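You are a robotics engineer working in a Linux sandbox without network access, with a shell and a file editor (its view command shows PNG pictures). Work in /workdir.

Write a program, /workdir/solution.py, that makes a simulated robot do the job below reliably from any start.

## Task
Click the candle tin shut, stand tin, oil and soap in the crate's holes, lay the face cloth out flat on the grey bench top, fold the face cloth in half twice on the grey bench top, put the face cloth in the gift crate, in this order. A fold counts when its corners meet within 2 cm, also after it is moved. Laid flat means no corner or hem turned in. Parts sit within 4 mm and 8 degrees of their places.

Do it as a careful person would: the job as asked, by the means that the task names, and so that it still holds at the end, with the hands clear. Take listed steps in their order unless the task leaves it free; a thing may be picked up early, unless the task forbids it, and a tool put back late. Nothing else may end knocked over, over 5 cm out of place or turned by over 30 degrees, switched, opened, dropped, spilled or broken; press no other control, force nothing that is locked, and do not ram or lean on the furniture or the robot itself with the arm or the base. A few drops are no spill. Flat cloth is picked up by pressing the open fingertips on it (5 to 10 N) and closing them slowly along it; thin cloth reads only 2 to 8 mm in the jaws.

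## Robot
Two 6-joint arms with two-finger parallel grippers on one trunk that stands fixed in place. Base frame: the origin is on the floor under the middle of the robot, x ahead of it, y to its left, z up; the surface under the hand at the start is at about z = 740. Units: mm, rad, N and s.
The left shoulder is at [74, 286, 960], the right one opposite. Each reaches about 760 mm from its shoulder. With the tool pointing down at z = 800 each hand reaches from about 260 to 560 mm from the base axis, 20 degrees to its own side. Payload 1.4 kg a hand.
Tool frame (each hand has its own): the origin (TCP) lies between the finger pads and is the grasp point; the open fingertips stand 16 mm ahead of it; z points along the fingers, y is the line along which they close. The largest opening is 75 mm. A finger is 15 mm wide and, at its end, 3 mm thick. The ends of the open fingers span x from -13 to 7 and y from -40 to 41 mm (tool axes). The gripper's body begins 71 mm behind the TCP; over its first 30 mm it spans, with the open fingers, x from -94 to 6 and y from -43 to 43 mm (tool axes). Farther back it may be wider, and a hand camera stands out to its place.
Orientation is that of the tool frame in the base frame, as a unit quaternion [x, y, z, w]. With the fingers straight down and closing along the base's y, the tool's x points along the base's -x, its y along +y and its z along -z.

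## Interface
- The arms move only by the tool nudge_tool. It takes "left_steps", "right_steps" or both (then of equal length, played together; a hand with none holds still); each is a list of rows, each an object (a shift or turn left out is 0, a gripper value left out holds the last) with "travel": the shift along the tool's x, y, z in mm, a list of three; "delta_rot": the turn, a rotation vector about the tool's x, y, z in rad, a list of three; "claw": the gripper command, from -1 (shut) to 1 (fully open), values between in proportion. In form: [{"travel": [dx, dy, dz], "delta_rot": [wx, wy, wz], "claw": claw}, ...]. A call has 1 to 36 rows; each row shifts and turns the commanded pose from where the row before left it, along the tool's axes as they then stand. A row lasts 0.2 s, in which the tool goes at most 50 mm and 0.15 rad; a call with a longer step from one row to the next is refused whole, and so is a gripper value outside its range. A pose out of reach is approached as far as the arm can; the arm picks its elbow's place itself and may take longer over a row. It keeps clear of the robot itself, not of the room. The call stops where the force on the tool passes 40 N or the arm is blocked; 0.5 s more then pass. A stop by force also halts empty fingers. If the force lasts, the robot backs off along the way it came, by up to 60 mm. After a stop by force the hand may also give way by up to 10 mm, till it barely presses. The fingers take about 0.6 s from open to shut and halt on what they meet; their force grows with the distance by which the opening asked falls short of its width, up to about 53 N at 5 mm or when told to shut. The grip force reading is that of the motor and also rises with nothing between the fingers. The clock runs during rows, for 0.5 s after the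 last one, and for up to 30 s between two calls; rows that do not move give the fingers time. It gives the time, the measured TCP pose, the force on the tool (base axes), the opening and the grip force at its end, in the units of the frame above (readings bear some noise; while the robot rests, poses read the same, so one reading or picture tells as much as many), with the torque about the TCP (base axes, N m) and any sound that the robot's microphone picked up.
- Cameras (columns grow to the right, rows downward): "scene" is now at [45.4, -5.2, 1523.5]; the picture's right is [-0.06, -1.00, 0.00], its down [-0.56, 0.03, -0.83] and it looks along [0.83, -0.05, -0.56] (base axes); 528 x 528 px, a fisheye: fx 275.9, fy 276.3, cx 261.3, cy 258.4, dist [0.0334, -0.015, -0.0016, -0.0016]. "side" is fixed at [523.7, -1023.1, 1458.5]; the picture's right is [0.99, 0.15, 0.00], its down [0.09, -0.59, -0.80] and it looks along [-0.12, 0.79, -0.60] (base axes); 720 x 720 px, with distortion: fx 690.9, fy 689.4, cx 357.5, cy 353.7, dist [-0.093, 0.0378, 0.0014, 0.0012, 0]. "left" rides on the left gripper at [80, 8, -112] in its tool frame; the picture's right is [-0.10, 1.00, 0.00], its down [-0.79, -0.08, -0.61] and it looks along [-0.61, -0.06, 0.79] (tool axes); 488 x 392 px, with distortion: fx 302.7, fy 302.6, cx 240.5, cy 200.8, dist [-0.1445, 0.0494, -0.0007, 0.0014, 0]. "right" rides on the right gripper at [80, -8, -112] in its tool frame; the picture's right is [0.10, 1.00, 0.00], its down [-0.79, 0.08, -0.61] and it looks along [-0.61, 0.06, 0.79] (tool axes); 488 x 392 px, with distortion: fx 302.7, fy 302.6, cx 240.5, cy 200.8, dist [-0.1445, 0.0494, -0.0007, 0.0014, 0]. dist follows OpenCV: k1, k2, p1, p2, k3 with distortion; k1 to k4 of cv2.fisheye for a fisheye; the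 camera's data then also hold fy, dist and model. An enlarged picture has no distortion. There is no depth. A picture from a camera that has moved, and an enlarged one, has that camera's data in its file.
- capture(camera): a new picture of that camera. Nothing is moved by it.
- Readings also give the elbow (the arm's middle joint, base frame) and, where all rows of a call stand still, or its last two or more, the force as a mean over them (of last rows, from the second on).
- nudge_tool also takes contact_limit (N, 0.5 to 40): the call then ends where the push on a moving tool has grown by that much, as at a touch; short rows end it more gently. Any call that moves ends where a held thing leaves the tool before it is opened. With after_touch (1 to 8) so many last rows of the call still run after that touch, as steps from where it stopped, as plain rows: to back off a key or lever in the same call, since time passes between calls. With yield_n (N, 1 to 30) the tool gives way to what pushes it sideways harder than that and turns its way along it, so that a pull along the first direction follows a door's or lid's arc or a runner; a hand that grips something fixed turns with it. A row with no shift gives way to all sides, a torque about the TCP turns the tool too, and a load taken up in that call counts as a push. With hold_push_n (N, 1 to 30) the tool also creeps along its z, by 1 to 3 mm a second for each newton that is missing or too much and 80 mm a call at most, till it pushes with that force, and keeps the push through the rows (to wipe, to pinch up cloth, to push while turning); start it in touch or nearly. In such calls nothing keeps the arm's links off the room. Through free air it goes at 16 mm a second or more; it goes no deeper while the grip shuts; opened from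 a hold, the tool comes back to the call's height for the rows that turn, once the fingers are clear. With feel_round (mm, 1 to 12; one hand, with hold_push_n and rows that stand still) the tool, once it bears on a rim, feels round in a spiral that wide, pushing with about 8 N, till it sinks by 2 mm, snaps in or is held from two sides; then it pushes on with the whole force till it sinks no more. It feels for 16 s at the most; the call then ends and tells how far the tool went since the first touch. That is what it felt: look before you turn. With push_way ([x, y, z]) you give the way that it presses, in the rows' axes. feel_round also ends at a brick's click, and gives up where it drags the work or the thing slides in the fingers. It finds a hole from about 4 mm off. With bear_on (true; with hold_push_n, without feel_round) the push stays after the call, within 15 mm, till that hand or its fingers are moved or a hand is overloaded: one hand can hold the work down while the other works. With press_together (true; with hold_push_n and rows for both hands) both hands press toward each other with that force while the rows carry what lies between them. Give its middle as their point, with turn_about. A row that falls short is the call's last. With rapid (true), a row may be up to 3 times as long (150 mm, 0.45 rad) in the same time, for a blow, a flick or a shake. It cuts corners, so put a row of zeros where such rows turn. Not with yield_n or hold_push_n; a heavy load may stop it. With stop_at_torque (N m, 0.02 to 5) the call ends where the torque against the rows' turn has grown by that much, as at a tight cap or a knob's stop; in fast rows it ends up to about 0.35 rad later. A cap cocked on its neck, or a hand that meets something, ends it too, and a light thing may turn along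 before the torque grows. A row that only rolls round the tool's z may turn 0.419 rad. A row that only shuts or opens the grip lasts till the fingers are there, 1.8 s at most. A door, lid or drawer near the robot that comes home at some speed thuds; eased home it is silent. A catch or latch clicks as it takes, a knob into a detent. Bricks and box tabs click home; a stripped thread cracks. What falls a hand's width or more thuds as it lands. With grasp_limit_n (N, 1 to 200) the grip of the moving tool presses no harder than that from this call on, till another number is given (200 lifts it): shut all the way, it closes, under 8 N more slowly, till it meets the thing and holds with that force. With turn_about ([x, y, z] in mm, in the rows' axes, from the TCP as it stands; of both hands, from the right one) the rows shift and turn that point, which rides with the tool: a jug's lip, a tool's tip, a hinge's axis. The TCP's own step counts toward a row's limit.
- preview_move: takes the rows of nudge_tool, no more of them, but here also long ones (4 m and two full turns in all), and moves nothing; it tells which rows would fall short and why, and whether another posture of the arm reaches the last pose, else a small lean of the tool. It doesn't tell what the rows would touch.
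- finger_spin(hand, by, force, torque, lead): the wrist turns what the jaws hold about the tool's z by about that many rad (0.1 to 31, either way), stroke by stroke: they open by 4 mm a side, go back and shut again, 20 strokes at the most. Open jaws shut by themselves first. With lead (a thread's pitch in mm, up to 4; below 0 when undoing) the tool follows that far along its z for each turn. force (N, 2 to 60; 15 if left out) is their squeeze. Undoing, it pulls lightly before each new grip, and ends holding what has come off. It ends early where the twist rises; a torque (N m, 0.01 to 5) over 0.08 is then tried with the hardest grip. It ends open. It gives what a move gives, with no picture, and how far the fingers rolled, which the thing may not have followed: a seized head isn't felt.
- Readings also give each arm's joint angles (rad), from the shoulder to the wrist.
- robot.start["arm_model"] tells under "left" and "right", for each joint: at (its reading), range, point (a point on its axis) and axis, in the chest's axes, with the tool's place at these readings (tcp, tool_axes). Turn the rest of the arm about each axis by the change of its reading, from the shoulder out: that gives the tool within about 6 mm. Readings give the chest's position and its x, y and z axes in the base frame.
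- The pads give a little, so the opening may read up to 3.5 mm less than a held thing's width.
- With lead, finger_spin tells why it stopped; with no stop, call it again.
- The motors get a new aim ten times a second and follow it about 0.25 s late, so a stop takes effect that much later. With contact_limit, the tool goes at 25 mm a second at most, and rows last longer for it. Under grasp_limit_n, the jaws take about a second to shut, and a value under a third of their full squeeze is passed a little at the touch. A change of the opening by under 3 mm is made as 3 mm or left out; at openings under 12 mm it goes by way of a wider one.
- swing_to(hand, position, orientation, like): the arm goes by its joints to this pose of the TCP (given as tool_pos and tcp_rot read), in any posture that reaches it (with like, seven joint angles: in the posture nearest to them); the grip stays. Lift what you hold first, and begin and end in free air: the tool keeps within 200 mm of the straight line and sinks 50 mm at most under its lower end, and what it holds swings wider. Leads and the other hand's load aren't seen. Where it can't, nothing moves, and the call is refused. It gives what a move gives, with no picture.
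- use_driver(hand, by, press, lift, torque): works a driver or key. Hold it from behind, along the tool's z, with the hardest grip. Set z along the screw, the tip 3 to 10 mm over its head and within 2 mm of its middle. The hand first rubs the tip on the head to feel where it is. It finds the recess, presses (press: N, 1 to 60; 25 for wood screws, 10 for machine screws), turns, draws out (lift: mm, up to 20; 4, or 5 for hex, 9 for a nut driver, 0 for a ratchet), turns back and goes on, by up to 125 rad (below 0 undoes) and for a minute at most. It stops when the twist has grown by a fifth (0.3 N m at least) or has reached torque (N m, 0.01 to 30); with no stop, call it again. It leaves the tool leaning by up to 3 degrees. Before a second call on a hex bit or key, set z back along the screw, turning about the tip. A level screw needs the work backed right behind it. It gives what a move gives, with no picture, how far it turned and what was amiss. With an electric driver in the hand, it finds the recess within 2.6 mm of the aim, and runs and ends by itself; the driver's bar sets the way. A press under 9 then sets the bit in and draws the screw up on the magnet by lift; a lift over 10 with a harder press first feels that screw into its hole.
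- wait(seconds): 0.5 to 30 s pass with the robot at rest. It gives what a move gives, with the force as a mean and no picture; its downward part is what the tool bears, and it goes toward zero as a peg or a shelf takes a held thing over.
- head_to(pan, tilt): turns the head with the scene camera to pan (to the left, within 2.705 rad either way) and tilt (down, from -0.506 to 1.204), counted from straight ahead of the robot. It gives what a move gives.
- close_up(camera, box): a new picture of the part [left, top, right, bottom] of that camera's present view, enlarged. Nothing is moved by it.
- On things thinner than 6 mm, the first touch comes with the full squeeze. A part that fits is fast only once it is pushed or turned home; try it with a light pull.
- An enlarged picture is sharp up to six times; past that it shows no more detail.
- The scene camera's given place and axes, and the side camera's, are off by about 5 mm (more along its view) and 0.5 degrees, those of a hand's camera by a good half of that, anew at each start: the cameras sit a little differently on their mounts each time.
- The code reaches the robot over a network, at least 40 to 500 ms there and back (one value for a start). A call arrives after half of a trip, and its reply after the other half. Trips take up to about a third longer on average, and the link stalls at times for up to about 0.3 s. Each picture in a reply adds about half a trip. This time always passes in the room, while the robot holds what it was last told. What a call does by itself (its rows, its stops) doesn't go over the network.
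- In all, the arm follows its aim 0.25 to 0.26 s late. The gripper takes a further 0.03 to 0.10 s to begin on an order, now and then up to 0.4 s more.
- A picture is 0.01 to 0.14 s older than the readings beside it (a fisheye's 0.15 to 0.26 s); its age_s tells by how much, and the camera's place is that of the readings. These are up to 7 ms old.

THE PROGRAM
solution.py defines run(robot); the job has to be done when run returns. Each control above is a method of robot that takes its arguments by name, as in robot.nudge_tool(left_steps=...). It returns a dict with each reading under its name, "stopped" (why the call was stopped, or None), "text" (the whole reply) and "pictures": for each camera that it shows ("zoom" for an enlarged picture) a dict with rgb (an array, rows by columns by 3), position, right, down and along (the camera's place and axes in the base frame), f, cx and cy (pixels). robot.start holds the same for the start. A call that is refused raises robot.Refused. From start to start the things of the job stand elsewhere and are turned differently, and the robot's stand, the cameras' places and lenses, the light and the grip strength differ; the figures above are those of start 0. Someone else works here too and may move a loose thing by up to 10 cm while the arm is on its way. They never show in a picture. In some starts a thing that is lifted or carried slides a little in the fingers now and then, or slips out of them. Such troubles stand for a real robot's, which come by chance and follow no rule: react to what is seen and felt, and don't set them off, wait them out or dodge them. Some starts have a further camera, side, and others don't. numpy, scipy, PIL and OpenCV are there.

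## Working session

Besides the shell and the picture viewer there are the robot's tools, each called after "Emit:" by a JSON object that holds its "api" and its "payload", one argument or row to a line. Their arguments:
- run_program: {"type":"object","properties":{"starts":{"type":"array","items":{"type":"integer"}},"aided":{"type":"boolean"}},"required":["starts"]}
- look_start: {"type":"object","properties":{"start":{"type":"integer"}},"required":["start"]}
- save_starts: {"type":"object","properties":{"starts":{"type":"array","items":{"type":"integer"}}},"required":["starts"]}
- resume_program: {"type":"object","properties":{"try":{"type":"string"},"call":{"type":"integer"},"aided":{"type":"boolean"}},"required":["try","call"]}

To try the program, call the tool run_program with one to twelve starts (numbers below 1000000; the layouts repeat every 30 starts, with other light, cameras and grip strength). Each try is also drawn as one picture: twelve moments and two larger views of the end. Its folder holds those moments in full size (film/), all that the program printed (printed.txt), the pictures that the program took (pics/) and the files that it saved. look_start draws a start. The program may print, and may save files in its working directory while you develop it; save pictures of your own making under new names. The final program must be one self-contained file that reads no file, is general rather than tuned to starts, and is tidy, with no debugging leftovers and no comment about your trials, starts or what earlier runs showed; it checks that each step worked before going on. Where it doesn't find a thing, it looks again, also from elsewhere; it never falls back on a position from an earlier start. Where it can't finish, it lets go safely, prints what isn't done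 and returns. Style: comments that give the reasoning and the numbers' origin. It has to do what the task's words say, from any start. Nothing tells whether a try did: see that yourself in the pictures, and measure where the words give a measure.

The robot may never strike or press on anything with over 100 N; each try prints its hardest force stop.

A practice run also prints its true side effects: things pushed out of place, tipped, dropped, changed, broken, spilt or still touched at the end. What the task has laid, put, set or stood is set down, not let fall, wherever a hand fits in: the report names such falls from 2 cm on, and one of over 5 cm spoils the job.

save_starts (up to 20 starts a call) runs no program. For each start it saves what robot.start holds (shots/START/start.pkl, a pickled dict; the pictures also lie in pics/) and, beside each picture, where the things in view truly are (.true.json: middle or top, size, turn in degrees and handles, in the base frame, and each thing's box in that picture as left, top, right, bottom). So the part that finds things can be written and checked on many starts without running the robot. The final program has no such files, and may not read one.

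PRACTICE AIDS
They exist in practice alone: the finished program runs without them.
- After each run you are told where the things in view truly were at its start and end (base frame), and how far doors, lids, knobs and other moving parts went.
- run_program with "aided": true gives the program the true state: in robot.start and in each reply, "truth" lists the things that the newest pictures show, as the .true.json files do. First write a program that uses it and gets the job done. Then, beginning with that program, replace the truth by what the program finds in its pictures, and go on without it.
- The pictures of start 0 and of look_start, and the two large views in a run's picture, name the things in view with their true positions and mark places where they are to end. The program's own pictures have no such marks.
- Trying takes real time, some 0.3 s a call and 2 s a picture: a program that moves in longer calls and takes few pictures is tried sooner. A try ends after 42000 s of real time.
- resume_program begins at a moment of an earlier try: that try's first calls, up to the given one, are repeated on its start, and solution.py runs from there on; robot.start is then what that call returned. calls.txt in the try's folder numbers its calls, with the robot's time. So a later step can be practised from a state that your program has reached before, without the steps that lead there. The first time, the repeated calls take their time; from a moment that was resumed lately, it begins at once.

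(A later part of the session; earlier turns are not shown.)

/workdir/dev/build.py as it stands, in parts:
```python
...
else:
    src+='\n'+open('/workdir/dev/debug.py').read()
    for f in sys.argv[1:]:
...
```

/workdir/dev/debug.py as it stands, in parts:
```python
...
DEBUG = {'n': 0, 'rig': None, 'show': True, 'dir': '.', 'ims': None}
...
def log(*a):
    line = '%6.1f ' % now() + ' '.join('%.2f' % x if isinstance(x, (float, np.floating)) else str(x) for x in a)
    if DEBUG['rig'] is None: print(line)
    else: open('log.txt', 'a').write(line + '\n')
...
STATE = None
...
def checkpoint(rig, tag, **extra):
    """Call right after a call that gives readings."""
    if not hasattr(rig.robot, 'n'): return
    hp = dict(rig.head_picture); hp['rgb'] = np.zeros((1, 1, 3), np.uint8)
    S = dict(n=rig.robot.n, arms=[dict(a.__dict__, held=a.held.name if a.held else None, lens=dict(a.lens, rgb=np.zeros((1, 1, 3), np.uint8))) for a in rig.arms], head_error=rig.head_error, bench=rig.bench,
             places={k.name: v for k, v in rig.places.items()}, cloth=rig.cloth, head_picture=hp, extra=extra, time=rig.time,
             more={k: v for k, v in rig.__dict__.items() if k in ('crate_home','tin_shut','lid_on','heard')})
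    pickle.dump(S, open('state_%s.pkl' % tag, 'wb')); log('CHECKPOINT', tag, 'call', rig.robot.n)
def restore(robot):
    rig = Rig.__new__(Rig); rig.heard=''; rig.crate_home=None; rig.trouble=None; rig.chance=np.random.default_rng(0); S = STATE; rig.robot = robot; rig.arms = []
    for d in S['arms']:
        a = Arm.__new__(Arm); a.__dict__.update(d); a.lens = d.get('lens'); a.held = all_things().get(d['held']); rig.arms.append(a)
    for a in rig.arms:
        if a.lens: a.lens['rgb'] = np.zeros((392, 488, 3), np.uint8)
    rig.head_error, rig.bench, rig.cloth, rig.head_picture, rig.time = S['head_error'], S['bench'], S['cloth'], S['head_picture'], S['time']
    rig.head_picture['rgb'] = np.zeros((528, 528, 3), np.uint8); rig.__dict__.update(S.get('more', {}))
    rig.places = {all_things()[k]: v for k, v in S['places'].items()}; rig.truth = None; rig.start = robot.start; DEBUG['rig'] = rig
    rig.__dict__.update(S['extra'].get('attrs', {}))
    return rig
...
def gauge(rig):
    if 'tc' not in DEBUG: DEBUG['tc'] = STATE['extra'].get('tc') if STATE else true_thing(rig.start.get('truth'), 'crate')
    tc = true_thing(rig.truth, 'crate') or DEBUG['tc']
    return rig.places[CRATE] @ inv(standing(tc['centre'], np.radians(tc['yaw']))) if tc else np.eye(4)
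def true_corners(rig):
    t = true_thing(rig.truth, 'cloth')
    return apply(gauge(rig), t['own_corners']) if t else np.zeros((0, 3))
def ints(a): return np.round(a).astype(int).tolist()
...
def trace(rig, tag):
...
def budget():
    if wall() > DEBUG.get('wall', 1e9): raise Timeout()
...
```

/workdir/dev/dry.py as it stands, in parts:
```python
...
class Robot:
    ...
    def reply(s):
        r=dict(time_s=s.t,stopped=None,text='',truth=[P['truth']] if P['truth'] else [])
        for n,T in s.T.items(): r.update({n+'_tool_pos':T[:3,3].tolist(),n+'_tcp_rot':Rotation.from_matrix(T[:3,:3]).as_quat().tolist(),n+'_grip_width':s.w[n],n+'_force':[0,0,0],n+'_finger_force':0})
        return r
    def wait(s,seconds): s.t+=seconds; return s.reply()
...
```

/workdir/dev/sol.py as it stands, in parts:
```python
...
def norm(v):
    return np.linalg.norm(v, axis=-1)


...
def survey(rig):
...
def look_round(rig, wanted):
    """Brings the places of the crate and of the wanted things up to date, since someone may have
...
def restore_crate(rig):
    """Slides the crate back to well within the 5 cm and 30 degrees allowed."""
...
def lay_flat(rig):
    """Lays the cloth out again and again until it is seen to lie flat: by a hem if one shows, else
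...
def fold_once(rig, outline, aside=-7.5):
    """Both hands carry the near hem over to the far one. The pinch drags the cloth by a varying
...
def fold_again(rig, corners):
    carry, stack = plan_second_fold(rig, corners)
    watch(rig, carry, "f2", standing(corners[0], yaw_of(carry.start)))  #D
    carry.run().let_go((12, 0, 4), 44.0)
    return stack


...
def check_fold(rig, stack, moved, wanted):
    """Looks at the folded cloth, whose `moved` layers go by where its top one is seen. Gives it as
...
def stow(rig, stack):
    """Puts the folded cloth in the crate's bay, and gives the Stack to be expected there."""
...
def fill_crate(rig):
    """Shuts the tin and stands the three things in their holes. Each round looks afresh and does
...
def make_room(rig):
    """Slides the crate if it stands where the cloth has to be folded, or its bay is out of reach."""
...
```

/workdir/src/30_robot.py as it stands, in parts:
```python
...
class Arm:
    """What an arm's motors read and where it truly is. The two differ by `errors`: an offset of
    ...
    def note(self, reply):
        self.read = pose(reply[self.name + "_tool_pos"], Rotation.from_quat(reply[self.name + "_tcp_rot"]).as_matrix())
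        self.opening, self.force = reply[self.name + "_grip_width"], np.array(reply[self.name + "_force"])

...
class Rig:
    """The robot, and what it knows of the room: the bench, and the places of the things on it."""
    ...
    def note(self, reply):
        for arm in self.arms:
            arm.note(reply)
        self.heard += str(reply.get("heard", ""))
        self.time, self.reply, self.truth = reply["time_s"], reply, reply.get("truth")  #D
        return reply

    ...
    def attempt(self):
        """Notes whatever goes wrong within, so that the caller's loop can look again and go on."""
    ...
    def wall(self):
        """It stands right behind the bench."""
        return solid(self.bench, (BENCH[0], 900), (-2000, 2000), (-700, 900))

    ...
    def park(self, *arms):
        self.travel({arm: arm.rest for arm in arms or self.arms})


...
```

```bash
cd /workdir; cat src/65_laying.py src/80_job.py; sed -i 's/plan_stow(rig,stack,bay_sites(rig))/plan_stow(rig,stack)/; s/dr,-8.5)/dr,-7.5)/' dev/f5.py; python3 dev/build.py --lib; (python3 dev/f5.py "list(range(0,15))" > /tmp/f5a.txt 2>&1 &) ; (python3 dev/f5.py "list(range(15,30))" > /tmp/f5b.txt 2>&1 &)
```

```text
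# ---------------------------------------------------- laying the cloth flat
SQUARE = [(-15, -150), (285, -150), (285, 150), (-15, 150)]        # the flat cloth, from its held hem
HEMS = at_height(along_loop(np.array(SQUARE, float), 30)[0], 10)
HANDY = np.array([400.0, 80.0])     # where both hands reach the flat cloth best
INSET = 13.0            # a pinch this far from a hem has its outer finger on the bench beside it
UNROLL = (12, 3, 4)     # the drift with which such a pinch is let go
APART = (0, 14, 0)


def folding_costs(rig, middles):
    """What it costs the two hands to fold a cloth along the x of frames at its middle."""
    return abs(yaw_of(middles) + 0.1) * 1.2 + sum(
        np.min([holding(arm, middles, (x, 132 * arm.side), R, free, 0.0, 0.08)[1] for R, _ in closing_along(0)], 0)
        for arm in rig.arms for x, free in ((-125, 0.0), (115, 1.0)))


def can_lay(rig, sites):
    """On which of the sites two hands can lay a hem down, clear of the wall, the robot and each other."""
    frames, left = stations(sites, [(325, 330), (0, 2)]), np.sign(sites[:, 1, 1])[:, None, None]
    options = []
    for arm in rig.arms:
        options.append([holding(arm, frames, left * (0, 132 * arm.side), R, 1.0, 0.6, 0.16) for R, _ in closing_along(0)])
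        for T, cost in options[-1]:
            body = arm.body(T, 38.0)
            cost[(gap(body, [rig.wall()]) < (9, WALL_ROOM + 2)) | (gap(body[..., 4:, :], KEEP_OUT) < 9)] = np.inf
    return np.any([(np.isfinite(a + b) & (apart(rig.arms[0], A, rig.arms[1], B, 38.0) > 9)).all(-1)
                   for (A, a), (B, b) in product(*options)], 0)


def flat_sites(rig, but=()):
    """Places for the flat cloth, and their costs: those of folding it there, away from the robot."""
    sites = free_sites(rig, SQUARE, [(350, -150), (350, 150)], HANDY, but=but)
    middles = apply(sites, [(135, 0, 0)])[:, 0]
    yaws = wrap(yaw_of(sites) + 0.3, QUARTER) - 0.3
    costs = folding_costs(rig, standing(middles, yaws)) + norm(middles[:, :2] - HANDY) / 100
    costs += np.maximum(70 - distance(apply(sites, HEMS), rig.things(but)).min(-1), 0) / 30
    best = np.argsort(costs)[:np.isfinite(costs).sum()]
    best = best[np.unique(np.geomspace(1, len(best), 700).astype(int) - 1)] if len(best) else best
    best = best[can_lay(rig, sites[best])] if len(best) else best
    if not len(best):
        raise NoWay("there is no room on the bench for the cloth within both hands' reach")
    return sites[best], costs[best]


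def corner_spot(corner, hem, reach):
    """Where to pinch a corner, next to its edge `hem`, with fingertips that stand within `reach`."""
    inward = np.array([-hem[1], hem[0]]) * (1 if hem is corner.first else -1)
    if corner.angle < 1.1:          # a narrow tip is simply taken between the fingers
        return corner.xy + (reach + 8) * hem + 12 * inward
    return corner.xy + reach * (hem / np.tan(min(corner.angle, 2.0) / 2) + inward)


def hem_pairs(outline):
    """Pairs of corners with what may be a hem between them, each with its merit. One of them may
    be turned under: that still opens the cloth far enough to show a better hem."""
    pairs = []
    for a, b in permutations(outline.corners, 2):
        length, edge = norm(b.xy - a.xy), outline.edge(a.index, b.index)
        bow = abs(cross2(edge - a.xy, unit(b.xy - a.xy))).max()
        if CLOTH - 90 < length < CLOTH + 15 and bow < 38:
            merit = np.clip(sorted((a.merit, b.merit)), -1, 2.5) @ (0.6, 0.4)
            if outline.area > 0.8 * CLOTH ** 2:
                merit -= abs(a.angle - QUARTER) + abs(b.angle - QUARTER)
            pairs.append((merit - bow / 25 - max(CLOTH - 15 - length, 0) / 50, a, b))
    return pairs


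def plan_hem_lay(rig, outline, a, b, sites, costs, across=0.2):
    """Both hands take a hem by its corners, let the cloth hang and draw it out over the bench."""
    opening = 38.0 if outline.area > 0.8 * CLOTH ** 2 else 33.0
    spots = [corner_spot(a, a.first, opening / 2 + 5), corner_spot(b, b.second, opening / 2 + 5)]
    start = standing(np.mean(spots, 0), bearing(spots[1] - spots[0]) + QUARTER)
    half = norm(spots[1] - spots[0]) / 2
    # The ridge that a pinch raises takes some cloth; wrinkles in the hem give some back.
    wide = half - 8 + np.clip((CLOTH - norm(b.xy - a.xy)) / 2, 0, 6)
    grips = closing_along(0) + closing_along(QUARTER, across)       # it buckles badly on the bias
    pinches = [Pinch((0, side * half), (0, side * wide), grips, opening) for side in (1, -1)]
    # The hands travel farther than they sink, so that the cloth is drawn taut behind them.
    lay = [(325, 330), (320, 285), (265, 240), (185, 160), (110, 82), (55, 30), (22, 10), (0, 2)]
    return plan_carry(rig, start, pinches, [(5, 40), (60, 180), (90, 320)],
                      sites, costs + 0.5 * (sites[:, 0, 0] > 0), lay, 0.6)


def plan_turn_over(rig, a, b, sites, costs):
    """Takes a hem of the open cloth and lays it out upside down. The hem's flap then lies on top,
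    where it unrolls by itself, and the next hem to be taken is the other one."""
    start = edge_frame(a.xy, b.xy) @ pose([INSET, 0, 0])
    half = norm(b.xy - a.xy) / 2 - 16
    pinches = [Pinch((0, side * half), (0, side * (half + 2)), closing_along(0), 36.0) for side in (1, -1)]
    lay = [(-315, 320), (-310, 275), (-255, 230), (-178, 155), (-105, 82), (-52, 36), (-20, 20), (0, 14)]
    sites = sites @ pose([29, 0, 0], turn(2, np.pi))
    swerve = abs(wrap(yaw_of(sites) - yaw_of(start)))
    return plan_carry(rig, start, pinches, [(5, 40), (50, 180), (60, 315)], sites, costs + 0.5 * swerve, lay, 0.3)


def plan_corner_lay(rig, corner, home, askew, clearance=22):
    """One hand lets the cloth hang from a corner. Drawn out sideways from there it lies doubled
    along its diagonal, as a triangle with two hems free."""
    inward = unit(corner.first + corner.second)
    start = standing(corner.xy + 29 * inward, bearing(inward))
    grips = closing_along(QUARTER, askew) + closing_along(QUARTER / 2, 0.5) + closing_along(-QUARTER / 2, 0.5)
    plans = []
    for side in (1, -1):        # the side of the track on which the triangle's apex comes to lie
        sites = free_sites(rig, [(-20, 0), (255, 125 * side), (385, -135 * side)], [(440, -70), (440, 70)], home, clearance)
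        costs = norm(apply(sites, [(200, 0, 0)])[:, 0, :2] - home) / 100 + 1 - side * sites[:, :2, 1] @ unit(home)
        best, yaw = np.argsort(costs)[:200], -side * QUARTER
        lay = [(420, 410, yaw), (420, 350, yaw), (330, 220, yaw), (220, 110, 0.9 * yaw), (100, 35, 0.7 * yaw), (0, 8, 0.5 * yaw)]
        plans.append(plan_carry(rig, start, [Pinch((0, 0), (0, 0), grips, 36.0)],
                                [(5, 40), (60, 200), (100, 400)], sites[best], costs[best], lay))
    return cheapest(plans)


def plan_fetch(rig, outline, home):
    """Where no corner is to be had, as in the crate, one hand takes the cloth by its middle and
    sets it down in the open. The fingertips begin above a stack of four layers."""
    start = standing(outline.centre, yaw_of(rig.places[CRATE]), TABLE + 17)
    sites = free_sites(rig, rectangle(100, 100, 0)[:, :2], [(140, -60), (140, 60)], home)
    costs = norm(sites[:, :2, 3] - home) / 100 + 0.2 * abs(wrap(yaw_of(sites) - yaw_of(start)))
    best = np.argsort(costs)[:200]
    return plan_carry(rig, start, [Pinch((0, 0), (0, 0), tilted_along(0) + tilted_along(QUARTER), 65.0)],
                      [(0, 40), (0, 270)], sites[best], costs[best], [(60, 280), (50, 110), (0, 30)])


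def smooth_corners(rig, outline):
    """Strokes the ends of the shortest hem apart, where pinches have left it wrinkled."""
    k = np.argmin(outline.sides)
    points = np.roll(outline.rim[outline.quad], -k, 0)
    for corner, other, beyond in (points[[0, 1, 3]], points[[1, 0, 2]]):
        out = unit(corner - other)
        stroke(rig, corner - 14 * out + 12 * unit(beyond - corner), out * ((CLOTH - outline.sides[k]) / 2 + 4), LAYER)


def lay_flat(rig):
    """Lays the cloth out again and again until it is seen to lie flat: by a hem if one shows, else
    by a corner."""
    sites, costs = flat_sites(rig)
    home, last, stuck, area = apply(sites[0], (135, 0, 0))[:2], np.zeros(2), 0, 0.0
    smoothed = missed = False
    for _ in range(16):
        outline = look_at_cloth(rig)
        if outline.lies_flat():
            return outline
        budget()  #D
        smoothed = not smoothed and outline.lies_flat(40)
        stuck = stuck + 1 if abs(outline.area - area) < 0.08 * CLOTH ** 2 else 0
        area, carry = outline.area, None
        with rig.attempt():
            if smoothed:
                smooth_corners(rig, outline)
                continue
            opened, drift = area > 0.8 * CLOTH ** 2, APART
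            pairs = [(merit + rig.chance.normal(0, 0.1 + 0.2 * min(stuck, 2)) - 2 * (norm((a.xy + b.xy) / 2 - last) < 90), a, b)
                     for merit, a, b in hem_pairs(outline)]
            for merit, a, b in sorted(pairs, key=lambda pair: -pair[0])[:4]:
                if carry is None and opened and merit > -1.3:
                    carry = plan_turn_over(rig, a, b, sites, costs)
                    drift = UNROLL if carry else drift
                    log("turn over", a.xy, b.xy, merit, bool(carry))  #D
                if carry is None and merit > -1.3 and (stuck < 2 or opened):
                    carry = plan_hem_lay(rig, outline, a, b, sites, costs)
                    log("hem", a.xy, b.xy, merit, bool(carry))  #D
            # Hung from any point, the cloth's lowest point is a real corner: so the far end comes next.
            for corner in sorted(outline.corners, key=lambda c: rig.chance.normal(0, 0.2) - c.merit + 2 * (norm(c.xy - last) < 60))[:5]:
                if carry is None:
                    carry, stuck = plan_corner_lay(rig, corner, home, 1.0 * missed), 0
                    log("corner", corner.xy, corner.merit, bool(carry))  #D
            carry = carry or plan_fetch(rig, outline, home)
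            if carry is None:
                break
            log_carry(carry)  #D
            carry.run().let_go(drift)
            last = carry.site[:2, 3]
        missed = bool(rig.trouble) and not missed
    raise Trouble("the cloth would not lie flat")


# ------------------------------------------------------------------ the job

def loose_things(rig):
    return [OIL, SOAP] + ([TIN] if rig.lid_on else [OPEN_TIN, LID])


def cloth_is_near(rig):
    return distance(cloth_points(rig), rig.things()).min() < 200


def clear_cloth(rig):
    """Carries the cloth away from the crate and the small things, lifting it straight up from them."""
    outline = look_at_cloth(rig)
    try:
        home = apply(flat_sites(rig)[0][0], (135, 0, 0))[:2]
    except Trouble:
        home = apply(rig.bench, (0, 250, 0))[:2]
    corners = sorted(outline.corners, key=lambda c: rig.chance.normal(0, 0.3) - c.merit)[:5]
    for clearance, corner in product((80, 45, 22), corners):
        carry = plan_corner_lay(rig, corner, home, 0.0, clearance)
        if carry:
            log_carry(carry)  #D
            return carry.run().let_go(APART)
    raise Trouble("the cloth cannot be moved out of the way")


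def cover_tin(rig):
    """Puts the lid on the tin; or first brings the one that is the harder to reach nearer."""
    places = {LID: rig.places[LID], OPEN_TIN: shifted(rig.places[OPEN_TIN], UP * LID_SEAT)}
    plan = plan_transfer(rig, LID, [places[OPEN_TIN]], most_tilt=0.45)
    if plan and plan.cost < 0.75:
        return carry_to(rig, LID, plan, put_lid_on)
    aloft = {thing: shifted(T, UP * 80) for thing, T in places.items()}
    plans = {LID: plan_transfer(rig, LID, [aloft[LID]]),
             OPEN_TIN: plan_transfer(rig, LID, [places[OPEN_TIN]], start=aloft[OPEN_TIN])}
    easy, hard = sorted(places, key=lambda thing: plans[thing].cost if plans[thing] else np.inf)
    move_thing(rig, hard, at_height([350, np.clip(places[easy][1, 3], -300, 300)], 0))


def stand_in_hole(rig, thing):
    """Puts a thing in its hole; or first nearer to the hand that reaches the hole; or slides the
    crate so that its holes come within reach. Tilted by more than 31 degrees, a hand's camera is
    too low to see a hole well."""
    seat = seat_of(rig, thing)
    side = min((1, -1), key=lambda side: norm(seat[:3, 3] - arm_base(side)))
    handy = arm_base(side) + 330 * unit(seat[:3, 3] - arm_base(side))
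    start = standing(handy, bearing(handy - arm_base(side)), TABLE + 100)
    holes = [HOLES[other.name] for other in (TIN, OIL, SOAP) if not is_seated(rig, other)]
    for tilt in (0.55, 0.65, 1.0):
        plan, fresh = [plan_transfer(rig, thing, [seat], start=T, most_tilt=tilt) for T in (None, start)]
        if plan and (not fresh or plan.cost < fresh.cost + 0.6):
            return carry_to(rig, thing, plan, insert)
        if fresh:
            return move_thing(rig, thing, handy)
        goals = nearby_crates(rig)
        costs = beyond_reach(goals, holes, 560) / 25 + np.minimum(room_costs(rig, goals), 5) / 2
        if beyond_reach(rig.places[CRATE], holes, 560) > 20 and plan_drag(rig, goals, costs):
            return slide_crate(rig, goals, costs)
    raise NoWay(f"no hand can stand the {thing.name} in its hole")


def fill_crate(rig):
    """Shuts the tin and stands the three things in their holes. Each round looks afresh and does
    the next thing that is needed, so whatever went wrong or was moved is simply done again. Where
    that leads nowhere, the cloth is taken to be in the way."""
    failures = setbacks = 0
    for _ in range(30):
        blocked, missing = isinstance(rig.trouble, NoWay) or failures % 3 == 2, []
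        with rig.attempt():
            missing = look_round(rig, loose_things(rig))
            todo = [thing for thing in (TIN, OIL, SOAP) if not is_seated(rig, thing)]
            if not todo:
                return
            if missing or blocked and cloth_is_near(rig):
                clear_cloth(rig)
            elif not rig.lid_on:
                cover_tin(rig)
            elif not rig.tin_shut:
                press_lid(rig)
            else:
                stand_in_hole(rig, todo[0])
        failures = failures + 1 if rig.trouble else 0
        setbacks += bool(rig.trouble) + 2 * bool(missing)
        budget()  #D
        if setbacks > 14:
            break
    raise rig.trouble or Trouble(f"the {missing[0].name} is nowhere to be seen" if missing else "nothing helped")


def room_costs(rig, crates):
    """For each pose of the crate, what it costs to fold the cloth beside it and to reach its bay."""
    sites, costs = flat_sites(rig, but=rig.places)
    spots = apply(sites[::4], np.vstack([HEMS[::2], at_height([(325, -150), (325, 0), (325, 150)], 10)]))
    gaps = [(abs(apply(inv(crates), points)[..., :2]) - (CRATE.X, CRATE.Y)).max(-1).min(-1) for points in spots]
    folding = np.where(np.less(gaps, 35), np.inf, costs[::4, None] + np.maximum(np.subtract(70, gaps), 0) / 30).min(0)
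    return folding + beyond_reach(crates, [BAY], 500) / 20


def make_room(rig):
    """Slides the crate if it stands where the cloth has to be folded, or its bay is out of reach."""
    for _ in range(5):
        blocked = isinstance(rig.trouble, NoWay)
        with rig.attempt():
            look_round(rig, [])
            goals = np.concatenate([rig.places[CRATE][None], nearby_crates(rig)])
            costs = room_costs(rig, goals)
            log("room", costs[0], costs.min())  #D
            if costs[0] < costs.min() + 2.5:
                return
            if blocked:
                clear_cloth(rig)
            else:
                slide_crate(rig, goals, np.where(costs < min(costs[0] - 1.5, costs.min() + 2), costs, np.inf))


def pack_cloth(rig):
    """Lays the cloth flat, folds it twice and puts it in the crate. If its corners are not seen to
    meet, all that is done again; each time a little less certainty is asked for."""
    for wanted in (0.8, 0.8, 0.7, 0.7, 0.6, 0.6, 0.5, 0.4):
        with rig.attempt():
            make_room(rig)
            stack = fold_again(rig, fold_once(rig, lay_flat(rig)))
            stack = check_fold(rig, stack, (0, 0, 1, 1), wanted)
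            look_round(rig, [])
            check_fold(rig, stow(rig, stack), (1, 1, 1, 1), wanted)
            return
    raise rig.trouble


def run(robot):
    rig = Rig(robot)
    steps = [(survey, "finding the bench and the crate"),
             (fill_crate, "shutting the tin and standing tin, oil and soap in the crate"),
             (pack_cloth, "laying the cloth flat, folding it twice and putting it in the crate")]
    for k, (step, _) in enumerate(steps):
        with rig.attempt():
            step(rig)
        if rig.trouble:
            print(f"Stopped, as {rig.trouble}. Not done:", "; ".join(words for _, words in steps[k:]))
            break
    if rig.crate_home is not None:
        with rig.attempt():
            restore_crate(rig)
        if rig.trouble:
            print("Not done: sliding the crate back to its place")
    with rig.attempt():
        rig.travel({arm: arm.rest for arm in rig.arms}, WIDE_OPEN)
/workdir/dev/sol.py 2882 lines
```

```bash
cd /workdir; cat > dev/a1.py <<'EOF'
def spread_of(rig):
    C=true_corners(rig)[:,:2]; return norm(C[:,None]-C).max() if len(C) else 0
def mark(rig,tag,**kw): gauge(rig); checkpoint(rig,tag,tc=DEBUG['tc'],**kw)
def cycle(rig,n):
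    DEBUG['side']=1; dry='dry' in DEBUG; log('CYCLE',n,wall())
    make_room(rig); o=lay_flat(rig); mark(rig,'flat%d'%n); budget()
    try: corners=fold_once(rig,o)
    finally: trace(rig,'after')
    ia,ib,ic,id_=DEBUG['idx']; log('SEEN1',ints(corners-true_corners(rig)[[ic,ib,ia,id_],:2])); mark(rig,'half%d'%n,idx=DEBUG['idx'],corners=corners)
    stack=check_fold(rig,fold_again(rig,corners),(0,0,1,1),0); mark(rig,'quarter%d'%n,idx=DEBUG['idx'],stack=tuple(stack))
    if spread_of(rig)>36 and not dry: return
    look_round(rig,[]); log('VAR3',0,0)
    check_fold(rig,stow(rig,stack),(1,1,1,1),0); mark(rig,'stowed%d'%n)
def run(robot):
    DEBUG['wall']=6900
    if STATE: rig=restore(robot); rig.note(rig.robot.wait(seconds=.5))
    else:
        rig=Rig(robot); survey(rig); mark(rig,'cal')
        try:
            with rig.attempt(): fill_crate(rig)
        except Timeout: pass
        mark(rig,'filled'); log('FILLED',wall())
    try:
        for n in range(5):
            with rig.attempt(): cycle(rig,n)
            DEBUG.pop('frame',0)
            if 'dry' in DEBUG or wall()>6000: break
    except Timeout: log('TIMEOUT')
    if rig.crate_home is not None:
        with rig.attempt(): restore_crate(rig)
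    with rig.attempt(): rig.park()
    print('done',rig.time,round(wall()))
EOF
python3 - <<'EOF'
import re
s=open('/workdir/dev/debug.py').read()
s=s.replace("a = Arm.__new__(Arm); a.__dict__.update(d);","a = Arm.__new__(Arm); a.__dict__.update(Arm(d['name'], d['side']).__dict__ if 0 else {}); a.balks = 0; a.limits = []; a.__dict__.update(d);")
open('/workdir/dev/debug.py','w').write(s)
s=open('/workdir/dev/dry.py').read()
s=s.replace("n+'_finger_force':0}","n+'_finger_force':0,n+'_joint angles':[0]*7}")
open('/workdir/dev/dry.py','w').write(s)
EOF
sed -n 1,330p src/30_robot.py; cat /tmp/f5a.txt /tmp/f5b.txt
```

```text
# --------------------------------------------------------------- the robot
ROW_TRAVEL, ROW_TURN, CALL_ROWS = 44.0, 0.135, 36       # a little under a row's limits
CLEARANCE = 22.0                                        # kept from everything on the way


def slight(x):
    """The pose made of a small shift x[:3] and turn x[3:]."""
    return pose(x[..., :3], rotmat(x[..., 3:]))


def slightness(T):
    return np.concatenate([T[..., :3, 3], rotvec(T[..., :3, :3])], -1)


def between(A, B, n):
    """n poses in a straight line from A (left out) to B."""
    s = np.arange(1, n + 1)[:, None] / n
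    return pose(A[:3, 3] + s * (B - A)[:3, 3], A[:3, :3] @ rotmat(s * rotvec(A[:3, :3].T @ B[:3, :3])))


def rows_needed(A, B, step):
    return np.maximum(norm((B - A)[..., :3, 3]) / step,
                      norm(rotvec(np.swapaxes(A[..., :3, :3], -1, -2) @ B[..., :3, :3])) / ROW_TURN)


def claw_for(opening):
    return float(np.clip(2 * opening / WIDE_OPEN - 1, -1, 1))


class Arm:
    """What an arm's motors read and where it truly is. The two differ by `errors`: an offset of
    each joint (6), a shift of the arm's foot (3) and a shift and turn of its camera (6)."""

    def __init__(self, name, side, start):
        self.name, self.side, self.errors = name, side, np.zeros(15)
        self.note(start)
        self.lens = start["pictures"][name]
        self.given_mount = inv(self.read) @ camera_pose(self.lens)
        self.held, self.grip = None, None       # a thing in the fingers, and its pose in the tool frame
        self.balks, self.limits = 0, []         # calls in a row that fell short, and the joint angles where any did

    def note(self, reply):
        self.read = pose(reply[self.name + "_tool_pos"], Rotation.from_quat(reply[self.name + "_tcp_rot"]).as_matrix())
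        self.opening, self.force = reply[self.name + "_grip_width"], np.array(reply[self.name + "_force"])

    def true(self, read, errors):
        return shifted(forward(self.side, inverse(self.side, read) + errors[:6])[-1], errors[6:9])

    def joints(self, T):
        """The readings at which the TCP is truly at T."""
        return inverse(self.side, shifted(T, -self.errors[6:9])) - self.errors[:6]

    def at_joints(self, q):
        return shifted(forward(self.side, q + self.errors[:6])[-1], self.errors[6:9])

    @property
    def T(self):
        return self.true(self.read, self.errors)

    @property
    def mount(self):
        return self.given_mount @ slight(self.errors[9:])

    @property
    def rest(self):
        """Beside the robot, where the arm hides nothing from the head camera."""
        way = 1.4 * self.side
        return pose(arm_base(self.side) + at_height(200 * heading(way), 40), tool(way, 0.1))

    def slack(self, T):
        """How far (rad) the joints stay at T from their stops, and from postures at which the arm
        has fallen short; below zero it is out of reach."""
        q = self.joints(T)
        stops = np.minimum(q - JOINT_RANGE[:, 0], JOINT_RANGE[:, 1] - q).min(-1)
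        return np.min([stops] + [2 * (abs(q - limit).max(-1) - 0.15) for limit in self.limits], 0)

    def hand(self, opening=None):
        """Spheres that cover the hand and what it holds, in the tool frame."""
        spheres = hand_spheres(self.side, self.opening if opening is None else opening)
        return np.vstack([spheres, moved_spheres(self.grip, self.held.spheres())]) if self.held else spheres

    def links(self, T):
        return link_spheres(self.side, shifted(T, -self.errors[6:9])) + np.r_[self.errors[6:9], 0]

    def body(self, T, opening=None):
        return np.concatenate([self.links(T), moved_spheres(T, self.hand(opening))], -2)


class Rig:
    """The robot, and what it knows of the room: the bench, and the places of the things on it."""

    def __init__(self, robot):
        self.robot = robot
        self.arms = [Arm("left", 1, robot.start), Arm("right", -1, robot.start)]
        self.head_error, self.head_picture = np.zeros(6), None
        self.bench, self.places, self.cloth = None, {}, []
        self.lid_on, self.tin_shut, self.heard = False, False, ""
        self.crate_home = None                  # where the crate stood before it was slid
        self.chance = np.random.default_rng(0)  # varies choices, so that a move that fails isn't just repeated
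        self.trouble = None                     # what went wrong in the last attempt at something
        self.time, self.truth, self.start = 0.0, robot.start.get("truth"), robot.start  #D
        DEBUG["rig"] = self  #D

    def other(self, arm):
        return self.arms[arm is self.arms[0]]

    def note(self, reply):
        for arm in self.arms:
            arm.note(reply)
        self.heard += str(reply.get("heard", ""))
        self.time, self.reply, self.truth = reply["time_s"], reply, reply.get("truth")  #D
        return reply

    @contextmanager
    def attempt(self):
        """Notes whatever goes wrong within, so that the caller's loop can look again and go on."""
        try:
            yield
            self.trouble = None
        except Exception as trouble:
            self.trouble = trouble
            log("trouble", trouble if isinstance(trouble, Trouble) else traceback.format_exc())  #D

    # Pictures

    def picture(self, camera, box=None):
        if box is None:
            reply = self.robot.capture(camera=camera)
        else:
            reply = self.robot.close_up(camera=camera, box=[float(b) for b in box])
        self.truth = reply.get("truth")  #D
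        return reply["pictures"][camera if box is None else "zoom"]

    def head_view(self, picture):
        return View(picture, camera_pose(picture) @ slight(self.head_error), self.bench)

    def overview(self):
        self.head_picture = self.picture("scene")
        return self.head_view(self.head_picture)

    def close_view(self, point, half):
        """The head camera's enlarged picture of `half` mm all round a point."""
        return self.head_view(self.picture("scene", self.head_view(self.head_picture).box(point, half)))

    def hand_view(self, arm, box=None):
        picture = self.picture(arm.name, box)
        arm.read = camera_pose(picture) @ inv(arm.given_mount)
        return View(picture, arm.T @ arm.mount, self.bench, [apply(arm.T, h) for h in hand_hulls(arm.opening)])

    def hand_close_view(self, arm, point, half):
        """A hand camera's enlarged picture of `half` mm all round a point."""
        return self.hand_view(arm, View(arm.lens, arm.T @ arm.mount).box(point, half))

    # Room

    def furniture(self):
        x, y = BENCH
        return [solid(self.bench, (-x, x), (-y, y), (-60, 0)), self.wall()]

    def wall(self):
        """It stands right behind the bench."""
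        return solid(self.bench, (BENCH[0], 900), (-2000, 2000), (-700, 900))

    def things(self, but=()):
        return [s for thing, T in self.places.items() if thing not in but for s in thing.solids(T)]

    def room(self, arm, T, opening=None, beside=None, solids=None):
        """The least gap that an arm, with its TCP at T, keeps from the room (or the given solids),
        the robot's body and the other arm (whose TCP is at `beside`)."""
        body, other = arm.body(T, opening), self.other(arm)
        solids = self.furniture() + self.things() + self.cloth if solids is None else solids
        gaps = [gap(body, solids), gap(body[..., 4:, :], KEEP_OUT),
                gap_between(body[..., :3, :], body[..., 12:, :]),
                apart(arm, T, other, other.T if beside is None else beside, opening)]
        return np.min(gaps, 0)

    # Motion

    def play(self, tracks, claws=None, **options):
        """Takes each hand through its true poses, one a row. Tells whether the robot stopped early."""
        steps = {}
        for arm, track in tracks.items():
            aims = np.concatenate([arm.read[None], forward(arm.side, arm.joints(np.asarray(track)))[-1]])
            moves = inv(aims[:-1]) @ aims[1:]
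            steps[arm.name + "_steps"] = rows = [
                {"travel": m[:3, 3].tolist(), "delta_rot": rotvec(m[:3, :3]).tolist()} for m in moves]
            for row, claw in zip(rows, [] if claws is None else claws):
                if claw is not None:
                    row["claw"] = float(claw)
        for first in range(0, len(rows), CALL_ROWS):
            reply = self.note(self.robot.nudge_tool(
                **{key: value[first:first + CALL_ROWS] for key, value in steps.items()}, **options))
            for arm in tracks:
                arm.balks = (arm.balks + 1) * any(key.startswith(arm.name + " hand out of reach") for key in reply)
                arm.limits += [arm.joints(arm.T)] * (arm.balks > 0)
            if reply["stopped"] or any(arm.balks for arm in tracks):
                log("   stop:", (reply["stopped"] or "")[:90], [(a.name, a.balks, fmt(a.T), reply[a.name + "_joint angles"], self.room(a, a.T)) for a in tracks])  #D
                return True
        return False

    def move(self, goals, step=ROW_TRAVEL, opening=None, rest=0, **options):
        """Takes each hand in straight lines through its goal or list of goals, `step` mm a row,
        and lets it rest for so many rows. Tells whether the robot stopped early."""
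        ways = {arm: np.concatenate([arm.T[None], np.reshape(goal, (-1, 4, 4))]) for arm, goal in goals.items()}
        counts = np.ceil(np.max([rows_needed(w[:-1], w[1:], step) for w in ways.values()], 0) + 1e-6).astype(int)
        tracks = {arm: np.concatenate([between(A, B, n) for A, B, n in zip(w, w[1:], counts)] + [w[-1:]] * rest)
                  for arm, w in ways.items()}
        return self.play(tracks, [None if opening is None else claw_for(opening)], **options)

    def still(self, arms, claws, **options):
        """Rows that only work the fingers, or push."""
        rows = [{} if claw is None else {"claw": float(claw)} for claw in claws]
        return self.note(self.robot.nudge_tool(**{arm.name + "_steps": rows for arm in arms}, **options))

    def swing(self, arm, T):
        """Goes to a pose by the joints, into the usual posture, with no regard for the room."""
        self.note(self.robot.swing_to(hand=arm.name, position=T[:3, 3].tolist(),
                                      orientation=Rotation.from_matrix(T[:3, :3]).as_quat().tolist(),
                                      like=np.insert(arm.joints(T), 2, 0.0).tolist()))

    def unjam(self, arm):
        """An arm that keeps falling short may be caught in another posture: it is swung up and out of that."""
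        self.move({arm: shifted(arm.T, UP * 60)}, 20)
        way, arm.balks = bearing(arm.T[:3, 3] - arm_base(arm.side)), 0
        self.swing(arm, pose(arm_base(arm.side) + at_height(350 * heading(way), 0), tool(way)))

    def route(self, arm, start, goal, opening, beside):
        """Joint angles that lead to a goal, clear of everything; the shortest of straight, raised
        and random ways, or None. Near its ends a way may be as tight as they are."""
        ends = np.array([start, goal])
        low, high = JOINT_RANGE.T
        q0, q1 = arm.joints(ends)
        rng = np.random.default_rng(0)

        def raised(T, up):
            return np.clip(arm.joints(shifted(T, UP * up)), low + 0.05, high - 0.05)

        ways = [[q0, raised(start, a), raised(goal, b), q1] for a in (0, 40, 90, 150) for b in (0, 40, 90, 150)]
        for _ in range(80):
            a, b = raised(start, rng.uniform(0, 90)), raised(goal, rng.uniform(0, 90))
            via = a + (b - a) * rng.uniform(0.2, 0.8) + rng.normal(0, 0.3, 6) - (0, 0.3, 0, 0, 0, 0)
            ways.append([q0, a, np.clip(via, low + 0.05, high - 0.05), b, q1])
        tight = np.minimum(self.room(arm, ends, opening, beside), CLEARANCE) - 2
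        fallback, shortfall = None, CLEARANCE / 2
        for way in sorted(ways, key=lambda w: norm(np.diff(w, axis=0) * (3, 3, 2, 1, 1, 1)).sum()):
            fine = np.vstack([np.linspace(a, b, int(abs(b - a).max() / 0.02) + 2) for a, b in zip(way, way[1:])])
            T = arm.at_joints(fine[::2])
            wanted = (tight[:, None] + 0.3 * norm(T[:, :3, 3] - ends[:, None, :3, 3])).min(0)
            room = self.room(arm, T, opening, beside)
            short = (np.minimum(wanted, CLEARANCE) - room).max()
            if short <= 0:
                return fine
            if short < shortfall and room.min() >= min(tight.min(), CLEARANCE / 2):
                fallback, shortfall = fine, short
        return fallback

    def timed(self, arm, q, rows=0, step=ROW_TRAVEL):
        """One pose a row along joint angles, over at least so many rows."""
        T = arm.at_joints(q)
        gone = np.r_[0, np.cumsum(rows_needed(T[:-1], T[1:], step) + 1e-9)]
        at = np.linspace(0, gone[-1], max(rows, int(gone[-1]) + 1) + 1)[1:]
        return arm.at_joints(np.stack([np.interp(at, gone, column) for column in q.T], -1))

    def together(self, goals, opening, step):
        """Tracks on which both hands go to their goals at once, or None."""
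        ways = {arm: self.route(arm, arm.T, T, opening, self.other(arm).rest) for arm, T in goals.items()}
        if any(q is None for q in ways.values()):
            return None
        rows = max(len(self.timed(arm, q, 0, step)) for arm, q in ways.items())
        (a, A), (b, B) = tracks = [(arm, self.timed(arm, q, rows, step)) for arm, q in ways.items()]
        gaps = apart(a, np.r_[a.T[None], A], b, np.r_[b.T[None], B], opening)
        return [dict(tracks)] if gaps.min() > min(CLEARANCE, gaps[0] - 3, gaps[-1] - 3) else None

    def in_turn(self, legs, opening, step):
        """Tracks for a list of (arm, goal), one after the other, or None."""
        at, batches = {arm: arm.T for arm in self.arms}, []
        for arm, goal in legs:
            other = self.other(arm)
            if apart(arm, goal, other, at[other], opening) < 3:
                return None
            q = self.route(arm, at[arm], goal, opening, at[other])
            if q is None:
                return None
            at[arm] = goal
            batches.append({arm: self.timed(arm, q, 0, step)})
        return batches

    def travel(self, goals, opening=None, step=ROW_TRAVEL):
        """Takes hands to their goals through free air: together where they keep apart, else in
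        turn, and with a hand that is in the way sent to its rest first."""
        for arm in self.arms:
            if arm.balks > 1:
                self.unjam(arm)
        goals = {arm: T for arm, T in goals.items() if rows_needed(arm.T, T, step) > 0.3 or opening is not None}
        if not goals:
            return
        width = max([arm.opening for arm in goals] + [opening or 0])
        orders = [list(legs) for legs in permutations(goals.items())]
        orders += [[(self.other(legs[0][0]), self.other(legs[0][0]).rest)] + legs for legs in orders]
        batches = self.together(goals, width, step) if len(goals) == 2 else None
        for legs in orders:
            batches = batches or self.in_turn(legs, width, step)
        if not batches:
            raise Trouble("no clear way for the arms")
        for tracks in batches:
            if self.play(tracks, [claw_for(opening)] if opening is not None and set(tracks) <= set(goals) else None):
                raise Trouble("an arm was stopped on its way")

    def park(self, *arms):
        self.travel({arm: arm.rest for arm in arms or self.arms})


def apart(a, A, b, B, opening=None):
    """The gap between two arms with their TCPs at A and B. Their links count as 25 mm thicker,
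    since the robot itself halts arms that come near each other."""
    def body(arm, T, hand):
        return np.concatenate([arm.links(T) + (0, 0, 0, 12.5), moved_spheres(T, hand)], -2)

    shape = np.broadcast_shapes(A.shape, B.shape)
    A, B = (np.broadcast_to(T, shape).reshape(-1, 4, 4) for T in (A, B))
    rough = np.array([(-15, 0, -35, 95), (-50, 0, -100, 75), (65, 0, -118, 48)])
    gaps = gap_between(body(a, A, rough), body(b, B, rough))
    for i in np.nonzero(gaps < CLEARANCE)[0]:
        gaps[i] = gap_between(body(a, A[i], a.hand(opening)), body(b, B[i], b.hand(opening)))
    return gaps.reshape(shape[:-2])
0 SLIDE r [-131, -16] -1 | max tilt 24 | room 1.1 | flat [482, 77] -2 1.1 | f1 drag 105 l90/0 r90/0 0.00 | hem 1.9 - 4.1 - turn 2.3 - - - | f2 l90/14 0.10 | st r90/14 0.11 10 s
15 max tilt 31 | room 1.0 | flat [401, 72] -7 0.1 | f1 drag 0 l90/0 r90/0 0.00 | hem 0.8 - 0.8 - turn 0.6 - 0.5 - | f2 l90/14 0.10 | st r90/14 0.34 10 s
```

```bash
cd /workdir; sleep 150; cat /tmp/f5a.txt /tmp/f5b.txt; ps aux | grep f5 | head -3
```

```text
0 SLIDE r [-131, -16] -1 | max tilt 24 | room 1.1 | flat [482, 77] -2 1.1 | f1 drag 105 l90/0 r90/0 0.00 | hem 1.9 - 4.1 - turn 2.3 - - - | f2 l90/14 0.10 | st r90/14 0.11 10 s
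1 SLIDE r [-48, 29] -34 | max tilt 24 | room 1.4 | flat [482, 77] -2 1.1 | f1 drag 105 l90/0 r90/0 0.00 | hem 1.9 - 4.1 - turn 2.3 - - - | f2 l90/14 0.10 | st r90/0 0.29 10 s
2 max tilt 24 | room inf | SLIDE r [-86, -88] 9 | flat [401, 138] -4 0.8 | f1 drag 0 l90/0 r90/14 0.10 | hem 2.0 - 1.7 - turn 1.4 - 1.6 - | f2 l90/0 0.00 | st r90/29 0.33 11 s
3 max tilt 57 | room 0.4 | flat [394, 83] -7 0.1 | f1 drag 0 l90/0 r90/0 0.00 | hem 0.7 - 0.8 - turn 0.7 - 0.5 - | f2 l90/14 0.10 | st r90/14 0.13 10 s
4 max tilt 24 | room 0.5 | flat [432, 59] -1 0.5 | f1 drag 55 l90/0 r90/0 0.00 | hem 1.1 - 1.8 - turn 1.1 - 1.5 - | f2 l90/14 0.10 | st r90/14 0.18 7 s
5 max tilt 0 | room 0.1 | flat [401, 72] -7 0.1 | f1 drag 0 l90/0 r90/0 0.00 | hem 1.0 - 0.8 - turn 0.8 - 0.5 - | f2 l90/14 0.10 | st r90/29 0.21 6 s
6 lid r0/0.0 w4 | tin r24/0.4 w4 | TROUBLE no hand can move the oil 0 s
7 max tilt 24 | room 0.3 | flat [401, 72] -7 0.1 | f1 drag 0 l90/0 r90/0 0.00 | hem 0.7 - 0.7 - turn 0.5 - 0.5 - | f2 l90/14 0.10 | st r90/14 0.11 6 s
8 max tilt 31 | room inf | CLEAR | CLEAR | TROUBLE there is no room on the bench for the cloth within both hands' reach 11 s
9 SLIDE r [-158, 28] 36 | max tilt 31 | room 1.1 | flat [482, 77] -2 1.1 | f1 drag 105 l90/0 r90/0 0.00 | hem 1.9 - 4.1 - turn 2.3 - - - | f2 l90/14 0.10 | st r90/14 0.13 6 s
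10 max tilt 0 | room 0.3 | flat [401, 72] -7 0.1 | f1 drag 0 l90/0 r90/0 0.00 | hem 0.8 - 0.7 - turn 0.5 - 0.5 - | f2 l90/14 0.10 | st r90/14 0.20 7 s
11 SLIDE r [-81, 5] -2 | max tilt 31 | room 0.5 | flat [432, 59] -1 0.5 | f1 drag 55 l90/0 r90/0 0.00 | hem 1.1 - 1.8 - turn 1.1 - 1.5 - | f2 l90/14 0.10 | st r90/14 0.12 9 s
12 max tilt 17 | room inf | SLIDE r [-156, -69] -22 | flat [476, 159] -1 1.9 | f1 drag 99 l90/0 r90/14 0.10 | hem 2.7 - 5.0 - turn 3.1 - - - | f2 l90/0 0.00 | st r90/29 0.20 6 s
13 max tilt 24 | room 7.2 | SLIDE r [-77, -58] 30 | flat [482, 77] -2 1.1 | f1 drag 105 l90/0 r90/0 0.00 | hem 1.9 - 4.5 - turn 2.7 - - - | f2 l90/14 0.10 | st r90/14 0.18 7 s
14 SLIDE r [-44, -55] 0 | max tilt 24 | room 0.1 | flat [401, 72] -7 0.1 | f1 drag 0 l90/0 r90/0 0.00 | hem 0.8 - 0.8 - turn 0.6 - 0.5 - | f2 l90/14 0.10 | st r90/14 0.13 9 s
15 max tilt 31 | room 1.0 | flat [401, 72] -7 0.1 | f1 drag 0 l90/0 r90/0 0.00 | hem 0.8 - 0.8 - turn 0.6 - 0.5 - | f2 l90/14 0.10 | st r90/14 0.34 10 s
16 max tilt 31 | room 0.4 | flat [401, 72] -7 0.1 | f1 drag 0 l90/0 r90/0 0.00 | hem 0.7 - 0.7 - turn 0.5 - 0.5 - | f2 l90/14 0.10 | st r90/14 0.15 10 s
17 max tilt 17 | room 4.9 | SLIDE r [-92, 9] 3 | flat [432, 59] -1 0.5 | f1 drag 55 l90/0 r90/0 0.00 | hem 1.1 - 1.8 - turn 1.1 - 1.5 - | f2 l90/14 0.10 | st r90/14 0.13 13 s
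18 max tilt 53 | room inf | CLEAR | CLEAR | TROUBLE there is no room on the bench for the cloth within both hands' reach 12 s
19 max tilt 53 | room inf | CLEAR | SLIDE l [-283, 229] 2 | flat [517, 206] -29 3.2 | f1 drag 86 l90/14 r90/29 0.30 | hem 4.7 5.1 5.9 - turn 4.6 - - - | f2 l90/14 0.10 | st l90/0 0.18 5 s
20 max tilt 9 | room 2.5 | flat [432, 59] -1 0.5 | f1 drag 55 l90/0 r90/0 0.00 | hem 1.1 - 1.8 - turn 1.1 - 1.5 - | f2 l90/14 0.10 | st r90/29 0.24 6 s
21 max tilt 9 | room 5.7 | SLIDE r [-92, 44] 1 | flat [482, 77] -2 1.1 | f1 drag 105 l90/0 r90/0 0.00 | hem 1.9 - 4.1 - turn 2.3 - - - | f2 l90/14 0.10 | st r90/14 0.15 6 s
22 lid r0/0.0 w4 | tin r17/0.3 w4 | oil r24/0.5 w4 | SLIDE r [-57, 20] 2 | TROUBLE no hand can move the soap 2 s
23 max tilt 24 | room 3.3 | SLIDE r [-60, 12] 1 | flat [432, 59] -1 0.5 | f1 drag 55 l90/0 r90/0 0.00 | hem 1.1 - 1.8 - turn 1.1 - 1.5 - | f2 l90/14 0.10 | st r90/14 0.16 9 s
24 SLIDE l [-244, 167] -4 | max tilt 31 | room inf | CLEAR | SLIDE r [-112, 246] 14 | flat [507, 30] 19 2.3 | f1 drag 121 l-90/0 r-90/0 0.00 | hem 3.1 - 5.0 3.8 turn 3.5 - - 4.3 | f2 r90/29 0.20 | st l90/0 0.34 13 s
25 SLIDE r [-102, 7] -25 | max tilt 24 | room 1.1 | flat [482, 77] -2 1.1 | f1 drag 105 l90/0 r90/0 0.00 | hem 1.9 - 4.1 - turn 2.3 - - - | f2 l90/14 0.10 | st r90/14 0.13 7 s
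26 max tilt 24 | room 7.8 | SLIDE r [-146, -26] 2 | flat [482, 77] -2 1.1 | f1 drag 105 l90/0 r90/0 0.00 | hem 1.9 - 4.1 - turn 2.3 - - - | f2 l90/14 0.10 | st r90/14 0.13 7 s
27 SLIDE l [-260, 276] 7 | max tilt 31 | room inf | SLIDE l [-136, 160] -5 | flat [480, 64] 17 2.0 | f1 drag 96 l-90/0 r-90/0 0.00 | hem 2.7 - 4.1 3.3 turn 2.8 - - - | f2 l90/29 0.20 | st NONE 10 s
28 TROUBLE no hand can move the lid 0 s
29 SLIDE r [-81, 5] -2 | max tilt 24 | room 0.1 | flat [401, 72] -7 0.1 | f1 drag 0 l90/0 r90/0 0.00 | hem 0.8 - 0.8 - turn 0.6 - 0.5 - | f2 l90/14 0.10 | st r90/14 0.11 10 s
agent    16436  0.0  0.0   4320  2684 ?        S    11:12   0:00 grep f5
```

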